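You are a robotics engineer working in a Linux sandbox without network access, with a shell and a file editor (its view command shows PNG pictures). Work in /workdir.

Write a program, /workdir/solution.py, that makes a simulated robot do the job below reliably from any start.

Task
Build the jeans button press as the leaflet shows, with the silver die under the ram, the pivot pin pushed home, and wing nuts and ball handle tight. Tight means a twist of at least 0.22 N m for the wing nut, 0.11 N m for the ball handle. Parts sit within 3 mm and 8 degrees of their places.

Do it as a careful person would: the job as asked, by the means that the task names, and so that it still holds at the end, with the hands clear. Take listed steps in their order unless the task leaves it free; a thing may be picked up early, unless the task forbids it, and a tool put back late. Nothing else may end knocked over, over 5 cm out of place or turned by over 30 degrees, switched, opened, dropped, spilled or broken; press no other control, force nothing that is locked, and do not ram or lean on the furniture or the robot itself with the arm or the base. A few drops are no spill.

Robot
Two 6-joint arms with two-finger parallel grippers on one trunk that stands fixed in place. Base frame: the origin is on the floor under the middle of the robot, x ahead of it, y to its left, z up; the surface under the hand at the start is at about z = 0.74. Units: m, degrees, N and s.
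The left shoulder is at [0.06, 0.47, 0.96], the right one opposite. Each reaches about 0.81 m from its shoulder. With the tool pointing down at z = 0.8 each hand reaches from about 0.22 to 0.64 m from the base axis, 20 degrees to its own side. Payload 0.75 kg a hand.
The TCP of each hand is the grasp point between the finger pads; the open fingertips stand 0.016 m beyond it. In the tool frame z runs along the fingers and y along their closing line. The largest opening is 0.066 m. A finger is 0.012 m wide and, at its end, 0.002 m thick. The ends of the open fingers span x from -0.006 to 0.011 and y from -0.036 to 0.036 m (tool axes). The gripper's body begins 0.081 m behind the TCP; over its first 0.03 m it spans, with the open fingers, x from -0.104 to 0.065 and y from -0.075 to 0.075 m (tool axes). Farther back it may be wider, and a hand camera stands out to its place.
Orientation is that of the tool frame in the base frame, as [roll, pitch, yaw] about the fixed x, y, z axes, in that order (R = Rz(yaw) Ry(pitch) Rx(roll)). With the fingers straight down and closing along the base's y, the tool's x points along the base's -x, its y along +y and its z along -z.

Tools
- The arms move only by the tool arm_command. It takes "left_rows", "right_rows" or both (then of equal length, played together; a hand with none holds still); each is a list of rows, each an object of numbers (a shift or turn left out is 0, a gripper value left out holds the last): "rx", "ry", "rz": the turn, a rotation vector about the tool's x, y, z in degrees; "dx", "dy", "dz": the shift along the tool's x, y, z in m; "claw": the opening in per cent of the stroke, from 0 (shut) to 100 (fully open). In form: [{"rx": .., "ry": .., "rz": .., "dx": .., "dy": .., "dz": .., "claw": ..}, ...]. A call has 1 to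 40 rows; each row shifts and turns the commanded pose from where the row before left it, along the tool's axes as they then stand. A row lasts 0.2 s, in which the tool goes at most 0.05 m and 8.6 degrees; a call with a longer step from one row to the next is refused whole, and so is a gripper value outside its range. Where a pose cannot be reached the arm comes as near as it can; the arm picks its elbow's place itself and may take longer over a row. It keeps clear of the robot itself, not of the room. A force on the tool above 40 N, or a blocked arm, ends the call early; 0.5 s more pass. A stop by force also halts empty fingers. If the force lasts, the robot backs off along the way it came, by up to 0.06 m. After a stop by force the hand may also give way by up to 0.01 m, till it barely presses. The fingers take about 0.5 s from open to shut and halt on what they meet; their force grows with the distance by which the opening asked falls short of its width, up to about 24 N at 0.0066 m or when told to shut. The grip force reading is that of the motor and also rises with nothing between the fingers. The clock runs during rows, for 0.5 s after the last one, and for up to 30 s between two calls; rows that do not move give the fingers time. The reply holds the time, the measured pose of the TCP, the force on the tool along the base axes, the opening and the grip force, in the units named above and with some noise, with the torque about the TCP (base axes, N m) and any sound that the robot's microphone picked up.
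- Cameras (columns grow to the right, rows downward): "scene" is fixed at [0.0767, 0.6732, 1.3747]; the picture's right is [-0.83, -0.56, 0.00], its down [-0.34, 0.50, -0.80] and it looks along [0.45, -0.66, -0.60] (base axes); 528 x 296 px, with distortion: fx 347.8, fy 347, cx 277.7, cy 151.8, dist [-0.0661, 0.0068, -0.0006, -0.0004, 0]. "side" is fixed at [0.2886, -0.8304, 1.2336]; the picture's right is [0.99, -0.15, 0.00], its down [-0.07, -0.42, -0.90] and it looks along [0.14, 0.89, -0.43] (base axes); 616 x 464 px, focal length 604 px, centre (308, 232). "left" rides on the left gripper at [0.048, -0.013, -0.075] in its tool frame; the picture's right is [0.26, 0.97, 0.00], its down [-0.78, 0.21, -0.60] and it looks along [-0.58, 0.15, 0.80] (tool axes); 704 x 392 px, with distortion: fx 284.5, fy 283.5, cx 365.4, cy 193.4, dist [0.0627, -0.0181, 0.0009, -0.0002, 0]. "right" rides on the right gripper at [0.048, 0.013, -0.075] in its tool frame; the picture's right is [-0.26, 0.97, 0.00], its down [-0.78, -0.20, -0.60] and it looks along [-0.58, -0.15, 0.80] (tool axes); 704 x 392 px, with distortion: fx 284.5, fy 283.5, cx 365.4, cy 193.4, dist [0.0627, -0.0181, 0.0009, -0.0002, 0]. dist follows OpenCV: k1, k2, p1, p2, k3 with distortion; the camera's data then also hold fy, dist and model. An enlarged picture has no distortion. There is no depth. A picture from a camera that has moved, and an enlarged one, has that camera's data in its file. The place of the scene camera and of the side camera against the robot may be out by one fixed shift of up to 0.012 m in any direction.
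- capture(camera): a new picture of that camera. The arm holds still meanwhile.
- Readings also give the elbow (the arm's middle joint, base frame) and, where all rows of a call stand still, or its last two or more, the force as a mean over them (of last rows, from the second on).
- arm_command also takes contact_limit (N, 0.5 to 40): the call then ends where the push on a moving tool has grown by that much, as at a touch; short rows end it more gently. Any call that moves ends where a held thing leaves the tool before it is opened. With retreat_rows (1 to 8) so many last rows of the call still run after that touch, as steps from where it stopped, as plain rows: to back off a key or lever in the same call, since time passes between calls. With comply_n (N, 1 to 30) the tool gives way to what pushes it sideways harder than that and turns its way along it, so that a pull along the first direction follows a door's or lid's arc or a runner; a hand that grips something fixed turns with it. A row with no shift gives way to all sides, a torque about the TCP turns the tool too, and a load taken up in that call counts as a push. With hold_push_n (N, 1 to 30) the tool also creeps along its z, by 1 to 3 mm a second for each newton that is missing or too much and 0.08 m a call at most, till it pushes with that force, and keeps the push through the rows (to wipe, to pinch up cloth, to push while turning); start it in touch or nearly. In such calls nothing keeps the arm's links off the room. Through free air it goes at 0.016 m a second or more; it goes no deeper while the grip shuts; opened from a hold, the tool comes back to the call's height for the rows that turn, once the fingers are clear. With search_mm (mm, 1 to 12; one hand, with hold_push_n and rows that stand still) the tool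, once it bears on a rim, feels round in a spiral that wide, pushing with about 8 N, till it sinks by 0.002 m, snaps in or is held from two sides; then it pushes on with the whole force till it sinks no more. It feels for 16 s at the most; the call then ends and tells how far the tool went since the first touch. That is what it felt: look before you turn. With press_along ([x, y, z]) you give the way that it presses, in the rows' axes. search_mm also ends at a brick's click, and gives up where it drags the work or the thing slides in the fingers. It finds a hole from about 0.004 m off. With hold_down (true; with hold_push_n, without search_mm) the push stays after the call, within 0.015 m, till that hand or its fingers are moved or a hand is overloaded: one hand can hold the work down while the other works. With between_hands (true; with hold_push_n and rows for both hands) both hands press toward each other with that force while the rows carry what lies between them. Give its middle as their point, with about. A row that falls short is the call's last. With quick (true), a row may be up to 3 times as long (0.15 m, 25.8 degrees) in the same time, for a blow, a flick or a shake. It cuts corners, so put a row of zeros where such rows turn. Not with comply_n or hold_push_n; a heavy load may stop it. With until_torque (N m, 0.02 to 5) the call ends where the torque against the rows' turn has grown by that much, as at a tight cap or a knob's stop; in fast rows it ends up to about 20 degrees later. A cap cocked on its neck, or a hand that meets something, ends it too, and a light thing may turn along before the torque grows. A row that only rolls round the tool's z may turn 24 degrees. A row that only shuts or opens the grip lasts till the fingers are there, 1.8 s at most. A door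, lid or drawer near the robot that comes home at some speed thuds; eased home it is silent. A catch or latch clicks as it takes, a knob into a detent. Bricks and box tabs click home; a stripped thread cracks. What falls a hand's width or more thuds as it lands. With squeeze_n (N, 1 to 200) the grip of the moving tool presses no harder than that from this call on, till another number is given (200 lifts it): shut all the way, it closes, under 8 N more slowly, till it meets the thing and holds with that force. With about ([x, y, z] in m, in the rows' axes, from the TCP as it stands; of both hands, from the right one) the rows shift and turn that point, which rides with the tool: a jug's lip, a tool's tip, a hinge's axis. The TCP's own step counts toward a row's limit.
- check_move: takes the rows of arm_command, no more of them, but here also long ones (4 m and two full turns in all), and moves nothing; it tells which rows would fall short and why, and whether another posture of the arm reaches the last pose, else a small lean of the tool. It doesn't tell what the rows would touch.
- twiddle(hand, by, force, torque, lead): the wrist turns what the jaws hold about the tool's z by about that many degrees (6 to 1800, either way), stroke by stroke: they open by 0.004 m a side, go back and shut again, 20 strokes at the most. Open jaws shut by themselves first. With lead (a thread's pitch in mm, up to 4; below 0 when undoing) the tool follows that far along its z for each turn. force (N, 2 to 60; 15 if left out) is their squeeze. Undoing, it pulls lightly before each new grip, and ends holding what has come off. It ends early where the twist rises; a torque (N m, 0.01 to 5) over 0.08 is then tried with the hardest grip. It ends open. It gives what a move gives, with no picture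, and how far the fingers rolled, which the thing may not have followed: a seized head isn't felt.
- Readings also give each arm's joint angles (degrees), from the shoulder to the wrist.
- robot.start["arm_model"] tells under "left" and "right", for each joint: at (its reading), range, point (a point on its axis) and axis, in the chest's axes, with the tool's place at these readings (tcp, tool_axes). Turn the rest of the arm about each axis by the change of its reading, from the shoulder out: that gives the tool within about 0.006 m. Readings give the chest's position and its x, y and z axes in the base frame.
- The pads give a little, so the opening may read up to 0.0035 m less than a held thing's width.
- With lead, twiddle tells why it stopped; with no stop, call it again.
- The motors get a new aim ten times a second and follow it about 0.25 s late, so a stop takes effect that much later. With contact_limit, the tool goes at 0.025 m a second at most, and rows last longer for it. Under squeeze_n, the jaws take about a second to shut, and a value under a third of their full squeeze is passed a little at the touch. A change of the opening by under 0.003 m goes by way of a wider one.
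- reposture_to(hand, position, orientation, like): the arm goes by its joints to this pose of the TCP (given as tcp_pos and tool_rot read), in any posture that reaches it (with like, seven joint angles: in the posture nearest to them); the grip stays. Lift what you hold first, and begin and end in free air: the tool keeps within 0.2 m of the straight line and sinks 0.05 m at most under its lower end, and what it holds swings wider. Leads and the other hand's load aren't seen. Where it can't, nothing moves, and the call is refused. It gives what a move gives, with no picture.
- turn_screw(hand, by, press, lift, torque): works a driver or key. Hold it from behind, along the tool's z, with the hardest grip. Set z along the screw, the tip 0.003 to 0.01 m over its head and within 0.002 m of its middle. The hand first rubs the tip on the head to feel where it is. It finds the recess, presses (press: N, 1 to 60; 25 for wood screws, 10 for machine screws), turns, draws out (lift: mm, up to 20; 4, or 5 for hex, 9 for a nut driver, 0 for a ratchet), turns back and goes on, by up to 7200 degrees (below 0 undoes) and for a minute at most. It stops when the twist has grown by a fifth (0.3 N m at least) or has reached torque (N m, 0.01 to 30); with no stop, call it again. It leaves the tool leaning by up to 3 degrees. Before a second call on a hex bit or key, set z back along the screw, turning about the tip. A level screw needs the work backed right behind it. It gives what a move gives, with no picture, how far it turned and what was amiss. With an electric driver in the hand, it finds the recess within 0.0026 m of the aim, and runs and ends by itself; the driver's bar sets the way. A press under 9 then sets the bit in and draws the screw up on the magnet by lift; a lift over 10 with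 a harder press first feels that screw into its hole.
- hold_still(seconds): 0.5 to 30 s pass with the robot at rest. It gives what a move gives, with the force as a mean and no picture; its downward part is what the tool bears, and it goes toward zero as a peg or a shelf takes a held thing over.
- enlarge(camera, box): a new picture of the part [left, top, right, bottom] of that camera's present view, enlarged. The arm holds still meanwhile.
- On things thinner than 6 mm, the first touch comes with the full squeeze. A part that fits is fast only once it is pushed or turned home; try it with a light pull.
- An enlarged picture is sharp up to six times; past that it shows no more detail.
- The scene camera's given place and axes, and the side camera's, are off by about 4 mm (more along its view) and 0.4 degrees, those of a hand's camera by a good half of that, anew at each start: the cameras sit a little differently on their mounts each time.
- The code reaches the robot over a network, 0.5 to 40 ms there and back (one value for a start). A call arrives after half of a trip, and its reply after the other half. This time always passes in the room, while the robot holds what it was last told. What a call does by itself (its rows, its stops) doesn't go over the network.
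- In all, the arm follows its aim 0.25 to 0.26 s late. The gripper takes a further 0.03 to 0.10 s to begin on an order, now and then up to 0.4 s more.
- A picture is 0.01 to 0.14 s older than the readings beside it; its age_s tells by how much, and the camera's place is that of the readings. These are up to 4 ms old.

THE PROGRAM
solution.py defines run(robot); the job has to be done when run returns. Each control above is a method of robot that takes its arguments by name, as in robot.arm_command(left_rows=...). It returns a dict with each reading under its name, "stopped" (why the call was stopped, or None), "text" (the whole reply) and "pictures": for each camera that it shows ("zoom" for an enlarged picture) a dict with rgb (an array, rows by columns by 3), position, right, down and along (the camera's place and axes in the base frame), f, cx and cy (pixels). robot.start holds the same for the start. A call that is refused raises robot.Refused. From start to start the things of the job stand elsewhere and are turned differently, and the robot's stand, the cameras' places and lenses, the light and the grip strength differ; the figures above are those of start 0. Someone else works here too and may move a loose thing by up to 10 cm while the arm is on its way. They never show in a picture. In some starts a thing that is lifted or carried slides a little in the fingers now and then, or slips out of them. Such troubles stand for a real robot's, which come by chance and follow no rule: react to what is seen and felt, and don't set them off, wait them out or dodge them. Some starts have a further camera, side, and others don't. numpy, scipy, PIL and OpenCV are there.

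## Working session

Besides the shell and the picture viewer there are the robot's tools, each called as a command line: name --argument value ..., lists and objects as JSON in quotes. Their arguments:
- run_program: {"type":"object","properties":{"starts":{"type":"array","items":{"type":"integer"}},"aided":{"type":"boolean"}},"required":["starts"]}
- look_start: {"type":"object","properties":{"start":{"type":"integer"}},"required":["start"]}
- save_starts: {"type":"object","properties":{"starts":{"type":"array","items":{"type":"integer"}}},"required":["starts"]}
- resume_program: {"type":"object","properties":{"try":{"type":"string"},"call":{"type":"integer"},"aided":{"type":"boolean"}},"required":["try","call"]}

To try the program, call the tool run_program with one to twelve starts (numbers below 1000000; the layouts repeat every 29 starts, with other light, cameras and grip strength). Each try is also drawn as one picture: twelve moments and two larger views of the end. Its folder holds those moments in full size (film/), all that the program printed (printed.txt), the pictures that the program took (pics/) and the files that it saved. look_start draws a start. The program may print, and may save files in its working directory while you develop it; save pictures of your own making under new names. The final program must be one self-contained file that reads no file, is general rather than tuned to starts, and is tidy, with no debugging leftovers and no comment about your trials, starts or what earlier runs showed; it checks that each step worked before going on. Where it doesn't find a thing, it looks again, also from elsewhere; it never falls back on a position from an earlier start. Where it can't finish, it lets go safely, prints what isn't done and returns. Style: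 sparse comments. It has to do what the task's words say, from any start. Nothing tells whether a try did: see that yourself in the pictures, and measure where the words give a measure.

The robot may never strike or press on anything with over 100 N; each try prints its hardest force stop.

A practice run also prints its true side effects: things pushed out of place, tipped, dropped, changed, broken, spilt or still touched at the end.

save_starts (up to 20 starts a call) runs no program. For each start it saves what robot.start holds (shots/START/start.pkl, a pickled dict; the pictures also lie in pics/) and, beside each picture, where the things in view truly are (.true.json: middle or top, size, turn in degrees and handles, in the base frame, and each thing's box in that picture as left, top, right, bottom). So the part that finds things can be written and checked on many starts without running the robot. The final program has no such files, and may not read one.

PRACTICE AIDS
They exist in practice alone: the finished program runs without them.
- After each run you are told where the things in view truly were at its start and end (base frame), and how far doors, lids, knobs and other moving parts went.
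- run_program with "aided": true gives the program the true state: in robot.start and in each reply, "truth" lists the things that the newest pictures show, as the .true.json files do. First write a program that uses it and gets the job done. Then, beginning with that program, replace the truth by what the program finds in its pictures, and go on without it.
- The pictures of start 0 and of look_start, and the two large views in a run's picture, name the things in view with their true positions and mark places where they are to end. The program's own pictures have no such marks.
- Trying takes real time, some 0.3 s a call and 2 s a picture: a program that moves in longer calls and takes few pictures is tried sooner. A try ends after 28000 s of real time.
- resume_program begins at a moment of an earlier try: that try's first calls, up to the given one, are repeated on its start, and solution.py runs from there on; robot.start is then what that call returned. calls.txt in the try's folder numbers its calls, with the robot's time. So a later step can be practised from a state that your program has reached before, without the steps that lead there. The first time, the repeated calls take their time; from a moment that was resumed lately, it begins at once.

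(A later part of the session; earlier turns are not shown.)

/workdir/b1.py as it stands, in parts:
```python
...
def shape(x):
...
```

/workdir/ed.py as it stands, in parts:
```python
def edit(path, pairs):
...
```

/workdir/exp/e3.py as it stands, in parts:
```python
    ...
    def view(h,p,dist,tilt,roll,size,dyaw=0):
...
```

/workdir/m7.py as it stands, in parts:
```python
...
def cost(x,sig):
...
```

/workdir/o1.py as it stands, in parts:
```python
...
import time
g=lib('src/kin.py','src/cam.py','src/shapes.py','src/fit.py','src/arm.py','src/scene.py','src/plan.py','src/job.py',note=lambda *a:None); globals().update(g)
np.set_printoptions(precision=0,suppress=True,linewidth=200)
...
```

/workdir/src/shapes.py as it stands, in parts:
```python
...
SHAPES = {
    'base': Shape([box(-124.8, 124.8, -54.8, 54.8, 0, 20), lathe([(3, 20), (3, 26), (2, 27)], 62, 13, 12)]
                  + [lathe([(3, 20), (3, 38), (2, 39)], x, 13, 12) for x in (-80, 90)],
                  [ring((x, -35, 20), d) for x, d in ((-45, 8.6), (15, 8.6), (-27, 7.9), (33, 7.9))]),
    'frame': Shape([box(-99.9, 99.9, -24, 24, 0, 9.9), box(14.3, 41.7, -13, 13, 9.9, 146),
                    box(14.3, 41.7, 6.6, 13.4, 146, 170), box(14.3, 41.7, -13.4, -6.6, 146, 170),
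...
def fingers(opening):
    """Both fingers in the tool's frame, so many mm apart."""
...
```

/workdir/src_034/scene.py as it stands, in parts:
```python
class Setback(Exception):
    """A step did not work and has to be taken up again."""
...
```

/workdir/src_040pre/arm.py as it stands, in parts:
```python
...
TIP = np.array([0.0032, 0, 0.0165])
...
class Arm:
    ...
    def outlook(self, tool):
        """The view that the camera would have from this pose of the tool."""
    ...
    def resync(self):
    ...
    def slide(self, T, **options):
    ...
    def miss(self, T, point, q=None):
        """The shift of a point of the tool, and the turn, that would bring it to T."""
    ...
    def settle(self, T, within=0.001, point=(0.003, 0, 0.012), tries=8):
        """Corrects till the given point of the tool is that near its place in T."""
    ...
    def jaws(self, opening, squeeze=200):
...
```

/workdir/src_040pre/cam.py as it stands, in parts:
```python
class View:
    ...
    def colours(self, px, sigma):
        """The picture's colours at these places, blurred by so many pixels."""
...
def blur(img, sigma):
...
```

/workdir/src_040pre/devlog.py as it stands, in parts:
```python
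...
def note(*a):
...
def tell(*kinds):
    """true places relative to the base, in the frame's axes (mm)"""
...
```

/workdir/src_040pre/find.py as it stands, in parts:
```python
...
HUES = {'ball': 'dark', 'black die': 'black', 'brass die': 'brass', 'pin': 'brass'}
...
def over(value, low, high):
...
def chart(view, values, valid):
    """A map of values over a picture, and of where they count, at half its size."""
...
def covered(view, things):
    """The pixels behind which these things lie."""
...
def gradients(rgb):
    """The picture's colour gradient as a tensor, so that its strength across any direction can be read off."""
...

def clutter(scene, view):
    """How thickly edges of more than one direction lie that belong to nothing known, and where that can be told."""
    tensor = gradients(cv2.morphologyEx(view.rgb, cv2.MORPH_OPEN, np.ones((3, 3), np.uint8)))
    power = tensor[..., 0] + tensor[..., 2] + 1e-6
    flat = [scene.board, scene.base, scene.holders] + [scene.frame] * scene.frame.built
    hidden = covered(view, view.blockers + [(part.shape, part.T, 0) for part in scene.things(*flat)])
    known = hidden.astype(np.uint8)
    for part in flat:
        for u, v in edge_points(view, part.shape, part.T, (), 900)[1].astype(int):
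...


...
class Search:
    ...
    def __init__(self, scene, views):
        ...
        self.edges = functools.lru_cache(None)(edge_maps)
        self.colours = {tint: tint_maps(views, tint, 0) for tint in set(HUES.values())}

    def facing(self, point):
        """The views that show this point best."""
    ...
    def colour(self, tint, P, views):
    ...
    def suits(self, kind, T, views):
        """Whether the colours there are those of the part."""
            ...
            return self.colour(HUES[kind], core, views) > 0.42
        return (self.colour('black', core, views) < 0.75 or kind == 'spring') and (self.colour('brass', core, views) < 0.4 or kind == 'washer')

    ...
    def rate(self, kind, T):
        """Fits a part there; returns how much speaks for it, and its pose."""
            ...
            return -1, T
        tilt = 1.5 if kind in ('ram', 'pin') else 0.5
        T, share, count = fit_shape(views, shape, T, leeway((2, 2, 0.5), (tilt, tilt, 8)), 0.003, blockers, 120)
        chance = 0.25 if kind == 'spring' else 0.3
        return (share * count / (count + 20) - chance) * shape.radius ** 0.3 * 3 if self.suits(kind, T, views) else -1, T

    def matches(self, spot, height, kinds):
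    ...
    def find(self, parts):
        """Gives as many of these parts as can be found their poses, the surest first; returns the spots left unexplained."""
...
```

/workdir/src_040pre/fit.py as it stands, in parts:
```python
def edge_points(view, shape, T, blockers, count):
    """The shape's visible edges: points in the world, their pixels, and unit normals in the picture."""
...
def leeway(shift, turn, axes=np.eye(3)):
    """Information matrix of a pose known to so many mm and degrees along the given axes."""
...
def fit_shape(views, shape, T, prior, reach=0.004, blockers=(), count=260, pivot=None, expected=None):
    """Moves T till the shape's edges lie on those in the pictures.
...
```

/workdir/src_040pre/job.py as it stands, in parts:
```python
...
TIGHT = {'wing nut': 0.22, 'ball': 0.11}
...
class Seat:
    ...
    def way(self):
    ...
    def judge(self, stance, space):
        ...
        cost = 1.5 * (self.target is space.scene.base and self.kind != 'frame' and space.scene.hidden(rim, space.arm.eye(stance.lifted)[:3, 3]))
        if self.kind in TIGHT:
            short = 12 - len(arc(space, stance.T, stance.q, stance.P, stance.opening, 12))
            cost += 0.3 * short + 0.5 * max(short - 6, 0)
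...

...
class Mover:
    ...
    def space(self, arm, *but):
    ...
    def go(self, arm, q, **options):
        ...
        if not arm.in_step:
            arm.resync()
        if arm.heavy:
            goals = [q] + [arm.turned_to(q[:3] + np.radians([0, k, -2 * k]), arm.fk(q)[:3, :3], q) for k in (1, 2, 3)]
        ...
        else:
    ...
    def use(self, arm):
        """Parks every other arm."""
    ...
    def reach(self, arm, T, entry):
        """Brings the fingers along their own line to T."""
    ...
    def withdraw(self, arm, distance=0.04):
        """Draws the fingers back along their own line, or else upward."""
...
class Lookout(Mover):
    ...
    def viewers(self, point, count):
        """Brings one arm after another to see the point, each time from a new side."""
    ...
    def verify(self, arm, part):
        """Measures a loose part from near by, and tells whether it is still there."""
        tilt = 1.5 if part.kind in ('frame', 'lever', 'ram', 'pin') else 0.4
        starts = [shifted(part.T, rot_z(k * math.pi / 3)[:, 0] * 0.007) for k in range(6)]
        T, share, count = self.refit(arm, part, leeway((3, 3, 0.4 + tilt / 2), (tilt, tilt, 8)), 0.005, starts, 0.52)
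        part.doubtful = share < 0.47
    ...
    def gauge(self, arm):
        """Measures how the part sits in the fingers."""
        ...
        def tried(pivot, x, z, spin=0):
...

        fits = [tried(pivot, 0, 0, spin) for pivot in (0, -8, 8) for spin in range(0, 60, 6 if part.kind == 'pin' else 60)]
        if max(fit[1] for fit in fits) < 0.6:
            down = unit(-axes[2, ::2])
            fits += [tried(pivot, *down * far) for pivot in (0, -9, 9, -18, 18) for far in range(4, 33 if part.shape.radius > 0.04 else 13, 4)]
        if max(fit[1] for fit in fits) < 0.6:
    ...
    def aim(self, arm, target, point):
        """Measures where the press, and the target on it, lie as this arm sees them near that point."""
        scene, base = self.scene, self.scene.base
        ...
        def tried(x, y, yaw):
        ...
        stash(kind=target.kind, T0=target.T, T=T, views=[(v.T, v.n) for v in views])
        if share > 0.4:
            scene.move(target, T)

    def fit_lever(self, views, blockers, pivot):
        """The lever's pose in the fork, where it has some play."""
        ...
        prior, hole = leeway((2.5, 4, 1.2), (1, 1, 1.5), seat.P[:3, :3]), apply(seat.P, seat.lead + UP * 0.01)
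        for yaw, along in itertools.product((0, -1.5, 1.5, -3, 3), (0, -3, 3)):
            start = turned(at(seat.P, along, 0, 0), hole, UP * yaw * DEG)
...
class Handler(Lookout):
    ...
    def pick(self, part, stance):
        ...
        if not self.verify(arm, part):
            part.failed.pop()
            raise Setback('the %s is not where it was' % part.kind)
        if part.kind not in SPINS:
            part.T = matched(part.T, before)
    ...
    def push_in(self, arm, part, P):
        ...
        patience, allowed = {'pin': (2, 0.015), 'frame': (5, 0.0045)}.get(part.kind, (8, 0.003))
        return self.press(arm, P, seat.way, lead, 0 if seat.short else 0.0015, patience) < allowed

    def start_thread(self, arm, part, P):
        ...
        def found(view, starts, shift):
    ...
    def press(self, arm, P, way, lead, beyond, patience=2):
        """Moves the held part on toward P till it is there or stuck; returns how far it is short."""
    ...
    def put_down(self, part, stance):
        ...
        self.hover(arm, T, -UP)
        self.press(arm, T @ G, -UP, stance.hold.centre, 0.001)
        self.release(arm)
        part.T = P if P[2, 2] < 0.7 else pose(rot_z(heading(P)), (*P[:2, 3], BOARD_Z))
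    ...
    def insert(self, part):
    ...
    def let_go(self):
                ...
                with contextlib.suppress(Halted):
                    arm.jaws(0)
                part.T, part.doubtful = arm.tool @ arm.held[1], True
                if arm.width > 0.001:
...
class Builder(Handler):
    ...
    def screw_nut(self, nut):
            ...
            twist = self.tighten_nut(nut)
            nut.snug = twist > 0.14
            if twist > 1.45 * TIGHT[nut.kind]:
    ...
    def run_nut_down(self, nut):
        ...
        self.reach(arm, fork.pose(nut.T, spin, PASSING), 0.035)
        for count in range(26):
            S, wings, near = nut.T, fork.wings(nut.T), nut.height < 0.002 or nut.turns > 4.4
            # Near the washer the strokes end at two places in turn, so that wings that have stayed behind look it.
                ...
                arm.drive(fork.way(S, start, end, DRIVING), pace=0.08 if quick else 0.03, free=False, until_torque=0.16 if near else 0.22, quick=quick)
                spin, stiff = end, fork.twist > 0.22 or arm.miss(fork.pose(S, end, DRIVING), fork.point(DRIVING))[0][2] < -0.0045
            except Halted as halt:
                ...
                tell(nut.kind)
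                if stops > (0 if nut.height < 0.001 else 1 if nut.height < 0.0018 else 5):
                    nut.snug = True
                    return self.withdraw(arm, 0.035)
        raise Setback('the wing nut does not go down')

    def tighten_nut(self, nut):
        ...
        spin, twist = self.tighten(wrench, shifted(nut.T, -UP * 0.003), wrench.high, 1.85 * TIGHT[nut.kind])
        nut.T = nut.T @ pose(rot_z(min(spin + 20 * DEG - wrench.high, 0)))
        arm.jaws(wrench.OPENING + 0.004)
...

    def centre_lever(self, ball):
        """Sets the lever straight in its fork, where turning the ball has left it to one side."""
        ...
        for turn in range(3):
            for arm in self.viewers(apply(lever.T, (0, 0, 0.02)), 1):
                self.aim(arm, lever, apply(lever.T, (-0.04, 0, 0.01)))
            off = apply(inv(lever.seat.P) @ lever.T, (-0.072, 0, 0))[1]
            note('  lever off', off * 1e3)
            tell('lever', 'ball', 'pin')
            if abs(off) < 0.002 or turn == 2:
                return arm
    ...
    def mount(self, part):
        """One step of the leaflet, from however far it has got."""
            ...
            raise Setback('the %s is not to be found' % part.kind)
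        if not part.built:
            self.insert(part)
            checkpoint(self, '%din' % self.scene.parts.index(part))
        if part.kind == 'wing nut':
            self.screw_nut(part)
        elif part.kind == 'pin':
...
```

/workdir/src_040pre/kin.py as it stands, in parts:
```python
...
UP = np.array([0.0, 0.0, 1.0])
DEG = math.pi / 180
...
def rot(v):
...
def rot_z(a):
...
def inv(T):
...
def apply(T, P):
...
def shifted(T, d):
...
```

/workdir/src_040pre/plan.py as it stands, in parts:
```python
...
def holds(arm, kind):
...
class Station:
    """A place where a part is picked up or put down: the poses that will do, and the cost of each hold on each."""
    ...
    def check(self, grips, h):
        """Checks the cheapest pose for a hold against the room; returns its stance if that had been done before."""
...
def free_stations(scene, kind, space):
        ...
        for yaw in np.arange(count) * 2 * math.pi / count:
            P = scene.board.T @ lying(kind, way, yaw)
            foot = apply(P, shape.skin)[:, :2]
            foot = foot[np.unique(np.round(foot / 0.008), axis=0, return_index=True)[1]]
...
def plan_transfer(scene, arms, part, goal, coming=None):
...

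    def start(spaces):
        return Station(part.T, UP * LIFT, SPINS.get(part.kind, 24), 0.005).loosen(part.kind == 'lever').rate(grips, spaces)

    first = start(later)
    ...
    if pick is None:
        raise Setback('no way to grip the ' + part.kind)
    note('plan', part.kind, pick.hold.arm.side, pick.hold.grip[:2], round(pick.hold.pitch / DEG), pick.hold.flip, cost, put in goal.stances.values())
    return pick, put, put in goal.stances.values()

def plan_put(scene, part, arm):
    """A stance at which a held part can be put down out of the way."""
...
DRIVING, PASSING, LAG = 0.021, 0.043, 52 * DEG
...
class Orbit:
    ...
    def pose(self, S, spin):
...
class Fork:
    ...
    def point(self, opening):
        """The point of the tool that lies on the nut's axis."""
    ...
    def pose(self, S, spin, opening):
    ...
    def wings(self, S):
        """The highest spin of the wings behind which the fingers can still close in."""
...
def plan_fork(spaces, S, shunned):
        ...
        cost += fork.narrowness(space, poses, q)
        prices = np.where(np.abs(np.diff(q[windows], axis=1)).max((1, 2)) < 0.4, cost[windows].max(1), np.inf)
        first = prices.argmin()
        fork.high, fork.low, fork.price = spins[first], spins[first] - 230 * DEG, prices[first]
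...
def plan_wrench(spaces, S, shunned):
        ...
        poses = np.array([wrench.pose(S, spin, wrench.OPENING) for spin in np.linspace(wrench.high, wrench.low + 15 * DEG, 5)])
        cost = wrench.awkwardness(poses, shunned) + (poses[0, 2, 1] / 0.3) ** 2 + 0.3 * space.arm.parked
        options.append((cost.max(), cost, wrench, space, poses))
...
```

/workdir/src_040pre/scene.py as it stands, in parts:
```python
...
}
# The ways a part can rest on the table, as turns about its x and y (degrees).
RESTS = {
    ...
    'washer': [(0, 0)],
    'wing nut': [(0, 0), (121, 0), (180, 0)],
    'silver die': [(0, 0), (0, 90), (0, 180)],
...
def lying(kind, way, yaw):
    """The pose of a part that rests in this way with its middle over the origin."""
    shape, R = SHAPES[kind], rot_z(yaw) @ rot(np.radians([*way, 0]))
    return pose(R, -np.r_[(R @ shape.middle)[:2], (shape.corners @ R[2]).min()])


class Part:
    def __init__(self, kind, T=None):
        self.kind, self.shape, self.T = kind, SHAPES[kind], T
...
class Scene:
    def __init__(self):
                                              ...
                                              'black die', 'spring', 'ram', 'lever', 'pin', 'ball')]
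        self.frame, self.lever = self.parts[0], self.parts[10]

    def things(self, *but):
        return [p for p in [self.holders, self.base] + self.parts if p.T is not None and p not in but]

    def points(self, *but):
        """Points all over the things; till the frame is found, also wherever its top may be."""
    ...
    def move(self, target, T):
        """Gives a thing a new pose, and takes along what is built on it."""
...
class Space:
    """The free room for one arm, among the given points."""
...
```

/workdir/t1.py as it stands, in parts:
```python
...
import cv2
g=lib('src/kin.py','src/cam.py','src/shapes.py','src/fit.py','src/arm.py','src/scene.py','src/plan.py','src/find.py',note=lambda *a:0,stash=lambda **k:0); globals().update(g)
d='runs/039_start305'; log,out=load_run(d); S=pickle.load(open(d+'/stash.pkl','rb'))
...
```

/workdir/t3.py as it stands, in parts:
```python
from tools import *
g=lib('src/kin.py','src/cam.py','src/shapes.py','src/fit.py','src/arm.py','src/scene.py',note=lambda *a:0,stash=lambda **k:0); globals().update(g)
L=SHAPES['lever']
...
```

```bash
cd /workdir && export OMP_NUM_THREADS=1 && python - <<'E'
from ed import *
edit('src/scene.py',[
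("# The ways a part can rest on the table, as turns about its x and y (degrees).","# The ways a part can rest on the table, as turns about its x and y, and before these about its z (degrees)."),
("'wing nut': [(0, 0), (121, 0), (180, 0)],","'wing nut': [(0, 0), (121, 0), (180, 0), (90, 0, 12), (90, 0, -12)],"),
("rot_z(yaw) @ rot(np.radians([*way, 0]))\n","rot_z(yaw) @ rot(np.radians([*way[:2], 0])) @ rot_z(sum(way[2:]) * DEG)\n"),
("class Part:\n",'''def rolls(kind, T):
    """Whether this is a wing nut on the side of its hub."""
    return kind == 'wing nut' and abs(T[2, 2]) < 0.25


def play(kind, T, shift):
    """The leeway of a part that rests as in T, within so many mm."""
    tilt = 1.5 if kind in ('frame', 'ram', 'pin') else 0.5
    return leeway((shift, shift, 0.3 + tilt / 2), 6 if rolls(kind, T) else (tilt, tilt, 8))


class Part:
'''),
("        self.frame, self.lever = self.parts[0], self.parts[10]\n","        self.frame, self.lever = self.parts[0], self.parts[10]\n        self.letdowns = []\n"),
("    def points(self, *but):",'''    def doubt(self, part):
        """Notes that a part did not turn out as it was found."""
        part.doubtful = True
        self.letdowns.append((part.kind, part.centre))

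    def points(self, *but):'''),
])
edit('src/find.py',[
("def clutter(scene, view):",'''def coarse_gradients(view):
    """The gradients of a picture without the board's grid lines."""
    return gradients(cv2.morphologyEx(view.rgb, cv2.MORPH_OPEN, np.ones((3, 3), np.uint8)))


def texture(view):
    tensor = coarse_gradients(view)
    return chart(view, blur(over(np.sqrt(tensor[..., 0] + tensor[..., 2]), 3, 9), 4), ~covered(view, view.blockers))


def clutter(scene, view):'''),
("    tensor = gradients(cv2.morphologyEx(view.rgb, cv2.MORPH_OPEN, np.ones((3, 3), np.uint8)))\n    power","    tensor = coarse_gradients(view)\n    power"),
("for tint in set(HUES.values())}\n","for tint in set(HUES.values())}\n        self.colours['texture'] = [texture(view) for view in views]\n"),
("""        return (self.colour('black', core, views) < 0.75 or""","""        if self.colour('texture', core, views) < {'spring': 0.2, 'ram': 0}.get(kind, 0.04):
            return False
        return (self.colour('black', core, views) < 0.75 or"""),
("""        tilt = 1.5 if kind in ('ram', 'pin') else 0.5
        T, share, count = fit_shape(views, shape, T, leeway((2, 2, 0.5), (tilt, tilt, 8)), 0.003, blockers, 120)
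        chance = 0.25 if kind == 'spring' else 0.3
        return (share * count / (count + 20) - chance) * shape.radius ** 0.3 * 3 if self.suits(kind, T, views) else -1, T
""","""        T, share, count = fit_shape(views, shape, T, play(kind, T, 2), 0.003, blockers, 120)
        chance = 0.25 if kind == 'spring' else 0.3
        chance += 0.05 * sum(other == kind and math.dist(place, centre) < 0.01 for other, place in self.scene.letdowns)
        return (share * count / (count + 20) - chance) * shape.radius ** 0.3 * 3 if self.suits(kind, T, views) else -1, T
"""),
])
edit('src/plan.py',[
("""    def start(spaces):
        return Station(part.T, UP""","""    def start(spaces):
        P = part.T @ pose(rot_z(-math.atan(part.T[2, 0] / part.T[2, 1]))) if rolls(part.kind, part.T) else part.T
        return Station(P, UP"""),
("""        raise Setback('no way to grip the ' + part.kind)
    note(""","""        scene.doubt(part)
        raise Setback('no way to grip the ' + part.kind)
    note("""),
("def plan_put(scene, part, arm):",'''def plan_grip(scene, arms, part):
    """A stance at which a part can be gripped where it is."""
    grips = [hold for arm in arms for hold in holds(arm, part.kind)]
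    station = Station(part.T, UP * 0.005, 1, 0.005).rate(grips, {arm: Space(scene, arm, scene.points(part)) for arm in arms})
    while station.costs.min() < math.inf:
        stance = station.check(grips, int(station.costs.min(1).argmin()))
        if stance:
            return stance
    raise Setback('no way to grip the ' + part.kind)


def plan_put(scene, part, arm):'''),
("P = scene.board.T @ lying(kind, way, yaw)\n","P = shifted(scene.board.T @ lying(kind, way, yaw), UP * 0.002 * (kind == 'washer'))\n"),
("""        prices = np.where(np.abs(np.diff(q[windows], axis=1)).max((1, 2)) < 0.4, cost[windows].max(1), np.inf)
""","""        # A stroke should end where the leaning fingers do not ride up on the wings.
        riding = (fork.tilt / (20 * DEG) * np.sin(spins - 230 * DEG - fork.yaw - 22 * DEG)) ** 2
        prices = np.where(np.abs(np.diff(q[windows], axis=1)).max((1, 2)) < 0.4, cost[windows].max(1) + 0.8 * riding, np.inf)
"""),
("(poses[0, 2, 1] / 0.3) ** 2 + 0.3","(poses[0, 2, 1] / 0.3) ** 2 + (poses[0, 2, 1] / 0.28) ** 6 + 0.3"),
])
edit('src/job.py',[
("""        if self.kind in TIGHT:
            short = 12""","""        if self.kind == 'frame':
            screens = [(fingers(round(stance.hold.width * 1000)), stance.lifted, 0), (SHAPES['frame'], stance.lifted @ stance.hold.G, 0)]
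            cost += 0.15 * max(60 - len(edge_points(space.arm.outlook(stance.lifted), self.target.shape, self.target.T, screens, 500)[0]), 0)
        if self.kind in TIGHT:
            short = 12"""),
("""        tilt = 1.5 if part.kind in ('frame', 'lever', 'ram', 'pin') else 0.4
""",""),
("leeway((3, 3, 0.4 + tilt / 2), (tilt, tilt, 8)), 0.005, starts, 0.52)","play(part.kind, part.T, 3), 0.005, starts, 0.52)"),
("""        fits = [tried(pivot, 0, 0, spin) for pivot in (0, -8, 8) for spin in range(0, 60, 6 if part.kind == 'pin' else 60)]
""","""        pivots, spins = (0,) if part.kind == 'lever' else (0, -8, 8), range(0, 60, 6) if part.kind == 'pin' else (0,)
        fits = [tried(pivot, 0, 0, spin) for pivot in pivots for spin in spins]
"""),
("for far in range(4, 33 if","for far in range(0, 33 if"),
("itertools.product((0, -1.5, 1.5, -3, 3), (0, -3, 3)):","itertools.product((0, -1.5, 1.5, -3, 3), (0, -3, 3) if self.scene.pin.built else (0, -3, 3, -6, 6)):"),
("""            part.failed.pop()
            raise Setback('the %s is not where""","""            part.failed.pop()
            self.scene.doubt(part)
            raise Setback('the %s is not where"""),
("""            arm.resync()
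        arm.jaws(0, 10 if""","""        arm.resync()
        arm.jaws(0, 10 if"""),
("""        return self.press(arm, P, seat.way, lead, 0 if seat.short else 0.0015, patience) < allowed
""","""        inside = self.press(arm, P, seat.way, lead, 0 if seat.short else 0.0015, patience) < allowed
        if inside and part.kind == 'lever':
            # On top of a cheek the lever swivels in the fingers unfelt.
            self.gauge(arm)
            return (apply(part.T, lead) - apply(P, lead))[2] < 0.011
        return inside
"""),
("stance.hold.centre, 0.001)\n","stance.hold.centre, 0.003)\n"),
("nut.snug = twist > 0.14","nut.snug = twist > 0.2"),
("nut.height < 0.002 or nut.turns > 4.4","nut.height < 0.0015 or nut.turns > 5"),
("spin, stiff = end, fork.twist > 0.22 or arm.miss(fork.pose(S, end, DRIVING), fork.point(DRIVING))[0][2] < -0.0045","spin, stiff = end, fork.twist > 0.25"),
("""                if stops > (0 if nut.height < 0.001 else 1 if nut.height < 0.0018 else 5):
                    nut.snug = True
                    return self.withdraw(arm, 0.035)
        raise Setback('the wing nut does not go down')
""","""                if stiff and (nut.turns > 5 or nut.height < 0.0025) or stops > (1 if nut.turns > 6.9 or nut.height < 0.0003 else 6):
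                    break
        if stiff:
            nut.forks.pop()
        self.withdraw(arm, 0.035)
"""),
("for count in range(26):","for count in range(22):"),
("""        arm.jaws(0)
        note('  hub',""","""        arm.jaws(0.0165)
        arm.slide(shifted(arm.tool, -UP * 0.002), pace=0.003, free=False)
        arm.jaws(0)
        note('  hub',"""),
("""        nut.T = nut.T @ pose(rot_z(min(spin""","""        if twist < 0.12 and arm.width > 0.011:
            nut.forks.pop()
        nut.T = nut.T @ pose(rot_z(min(spin"""),
("    def centre_lever(self, ball):",'''    def find_lever(self):
        """Measures the lever on the press from a distance; returns the arm that looked."""
        lever = self.scene.lever
        for arm in self.viewers(apply(lever.T, (0.01, 0, 0.02)), 3):
            if self.aim(arm, lever, apply(lever.T, (0.05, 0, 0.01) if not self.scene.pin.built else (-0.04, 0, 0.01))):
                tell('lever', 'ball', 'pin')
                return arm
        lever.built, lever.doubtful = self.scene.pin.built, not self.scene.pin.built
        raise Setback('the lever is not to be seen in the fork')

    def align_lever(self):
        """Shifts the lever along the fork till the holes for the pin meet."""
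        lever = self.scene.lever
        if not lever.built:
            self.mount(lever)
        for turn in range(4):
            self.find_lever()
            off = (inv(lever.seat.P) @ lever.T)[0, 3]
            note('  lever along', off * 1e3)
            if abs(off) < 0.0013 + 0.0002 * turn or turn == 3:
                return
            stance = plan_grip(self.scene, self.arms, lever)
            arm, hold = stance.hold.arm, stance.hold
            self.use(arm)
            self.go(arm, stance.q_entry)
            arm.jaws(stance.opening + 0.006)
            self.aim(arm, self.scene.frame, lever.centre)
            self.reach(arm, lever.T @ inv(hold.G), hold.entry)
            arm.resync()
            arm.jaws(0)
            if abs(arm.width - hold.width) < 0.003:
                arm.settle(shifted(arm.tool, -lever.seat.P[:3, 0] * off), 0.0005, TIP)
                arm.resync()
            arm.jaws(stance.opening + 0.006)
            self.withdraw(arm, hold.entry)

    def centre_lever(self, ball):'''),
("""            for arm in self.viewers(apply(lever.T, (0, 0, 0.02)), 1):
                self.aim(arm, lever, apply(lever.T, (-0.04, 0, 0.01)))
""","""            arm = self.find_lever()
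"""),
("""            tell('lever', 'ball', 'pin')
            if abs(off) < 0.002 or""","""            if abs(off) < 0.002 or"""),
("""        if share > 0.4:
            scene.move(target, T)
""","""        if share > 0.4:
            scene.move(target, T)
        return share > 0.5
"""),
('''as this arm sees them near that point."""''','''as this arm sees them near that point; tells whether it saw the target well."""'''),
("""        if not part.built:
            self.insert(part)
""","""        if not part.built:
            if part.kind == 'pin':
                self.align_lever()
            self.insert(part)
"""),
])
edit('src/scene.py',[("self.frame, self.lever = self.parts[0], self.parts[10]","self.frame, self.lever, self.pin = self.parts[0], self.parts[10], self.parts[11]")])
E
grep -n "letdowns\|self.pin" src/*.py | cut -c1-140; (time python mock.py 3) 2>&1 | tail -8; grep "plan frame\|Fork\|Wrench" tmp/mock_3.txt
```

```text
src/find.py:246:        chance += 0.05 * sum(other == kind and math.dist(place, centre) < 0.01 for other, place in self.scene.letdowns)
src/scene.py:89:        self.frame, self.lever, self.pin = self.parts[0], self.parts[10], self.parts[11]
src/scene.py:90:        self.letdowns = []
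src/scene.py:98:        self.letdowns.append((part.kind, part.centre))
START 3 left [] calls 842 pics 174 clock 1237 cpu 57

real	0m58.376s
user	0m56.974s
sys	0m0.194s
[0] plan frame right ((22, 0, 129), (0, 1, 0)) 40 1 11.3 False
[33] plan frame right ((22, 0, 129), (0, 1, 0)) 70 1 5.39 True
[162]   Fork left 18 90 -30 1.51 slope -0.155
[260]   Wrench left 12 105 127 0.577 slope -0.0771
[311]   Fork right 33 240 -50 3.96 slope 0.186
[401]   Wrench right 30 255 272 3.89 slope -0.148
```

```bash
cd /workdir && ls && wc -l src/*.py exp/full.py && cat mk.sh && cat exp/full.py
```

```text
al.py
an1.py
an2.py
an3.py
an4.py
an5.py
an6.py
b1.py
bl.py
c0.py
c1.py
c2.py
c3.py
c4.py
creep.py
d1.py
d2.py
ed.py
exp
exp_old
f0.py
f1.py
f2.py
f3.py
f4.py
f5.py
g1.py
g2.py
g3.py
g4.py
h1.py
h2.py
j1.py
j2.py
j3.py
jl.py
k1.py
k2.py
k3.py
k4.py
k5.py
k6.py
lay.py
lg.py
lv.py
m2.py
m3.py
m4.py
m5.py
m6.py
m7.py
meas.py
mk.sh
mkstates.py
mkstates_old.py
mock.py
mont.py
mv.py
ns.py
ns2.py
nt.sh
o1.py
ov.py
ov2.py
ov3.py
p1.py
p2.py
p3.py
p4.py
p5.py
p6.py
pics
pk.py
plot.py
q1.py
q2.py
r1.py
r2.py
rf.py
runs
sc.sh
sec.py
shots
solution.py
src
src_034
src_036
src_039
src_040pre
src_bak_0300
start0
t1.py
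t2.py
t3.py
t4.py
tmp
tools.py
tw.py
ut.py
   400 src/arm.py
   169 src/cam.py
   101 src/devlog.py
   301 src/find.py
    82 src/fit.py
  1072 src/job.py
   135 src/kin.py
   451 src/plan.py
   258 src/scene.py
   152 src/shapes.py
    44 exp/full.py
  3165 total
#!/bin/sh
# mk.sh files... : dev build
cd /workdir; cat src/kin.py src/cam.py src/shapes.py src/fit.py src/arm.py src/scene.py src/plan.py $(ls src/find.py 2>/dev/null) src/job.py src/devlog.py "$@" > solution.py && python -c "compile(open('solution.py').read(),'s','exec')"


def capped(b, seconds, step, *arguments):
    ROBOT.limit = ROBOT.clock + seconds
    try:
        ok = b.persist(step, *arguments)
    except Overtime:
        ok = False
        note('OVERTIME')
    ROBOT.limit = 1e9
    if not ok:
        note('FAILED', step.__name__)
        try:
            b.let_go()
        except Exception as trouble:
            blame(trouble)
    return ok


def main(robot, b=None, first=0):
    undone = []
    if b is None:
        b = Builder(robot)
        if not capped(b, 600, b.survey):
            return
        checkpoint(b, 'survey')
        capped(b, 400, b.stage)
    for k, part in list(enumerate(b.scene.parts))[first:]:
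        note('=====', part.kind, 'clock', int(ROBOT.clock))
        if ROBOT.clock > 2000:
            undone.append('time')
            break
        if not capped(b, 520 if part.kind in TIGHT else 330, b.mount, part):
            undone.append(part.kind)
            if part.kind in ('frame', 'lever') or part.kind == 'pin' and not part.built:
                break
        checkpoint(b, str(k))
    else:
        note('===== look over', int(ROBOT.clock))
        if not capped(b, 150, b.look_over):
            undone.append('check')
    b.finish()
    note('UNDONE', undone)
    print('undone', undone)
```

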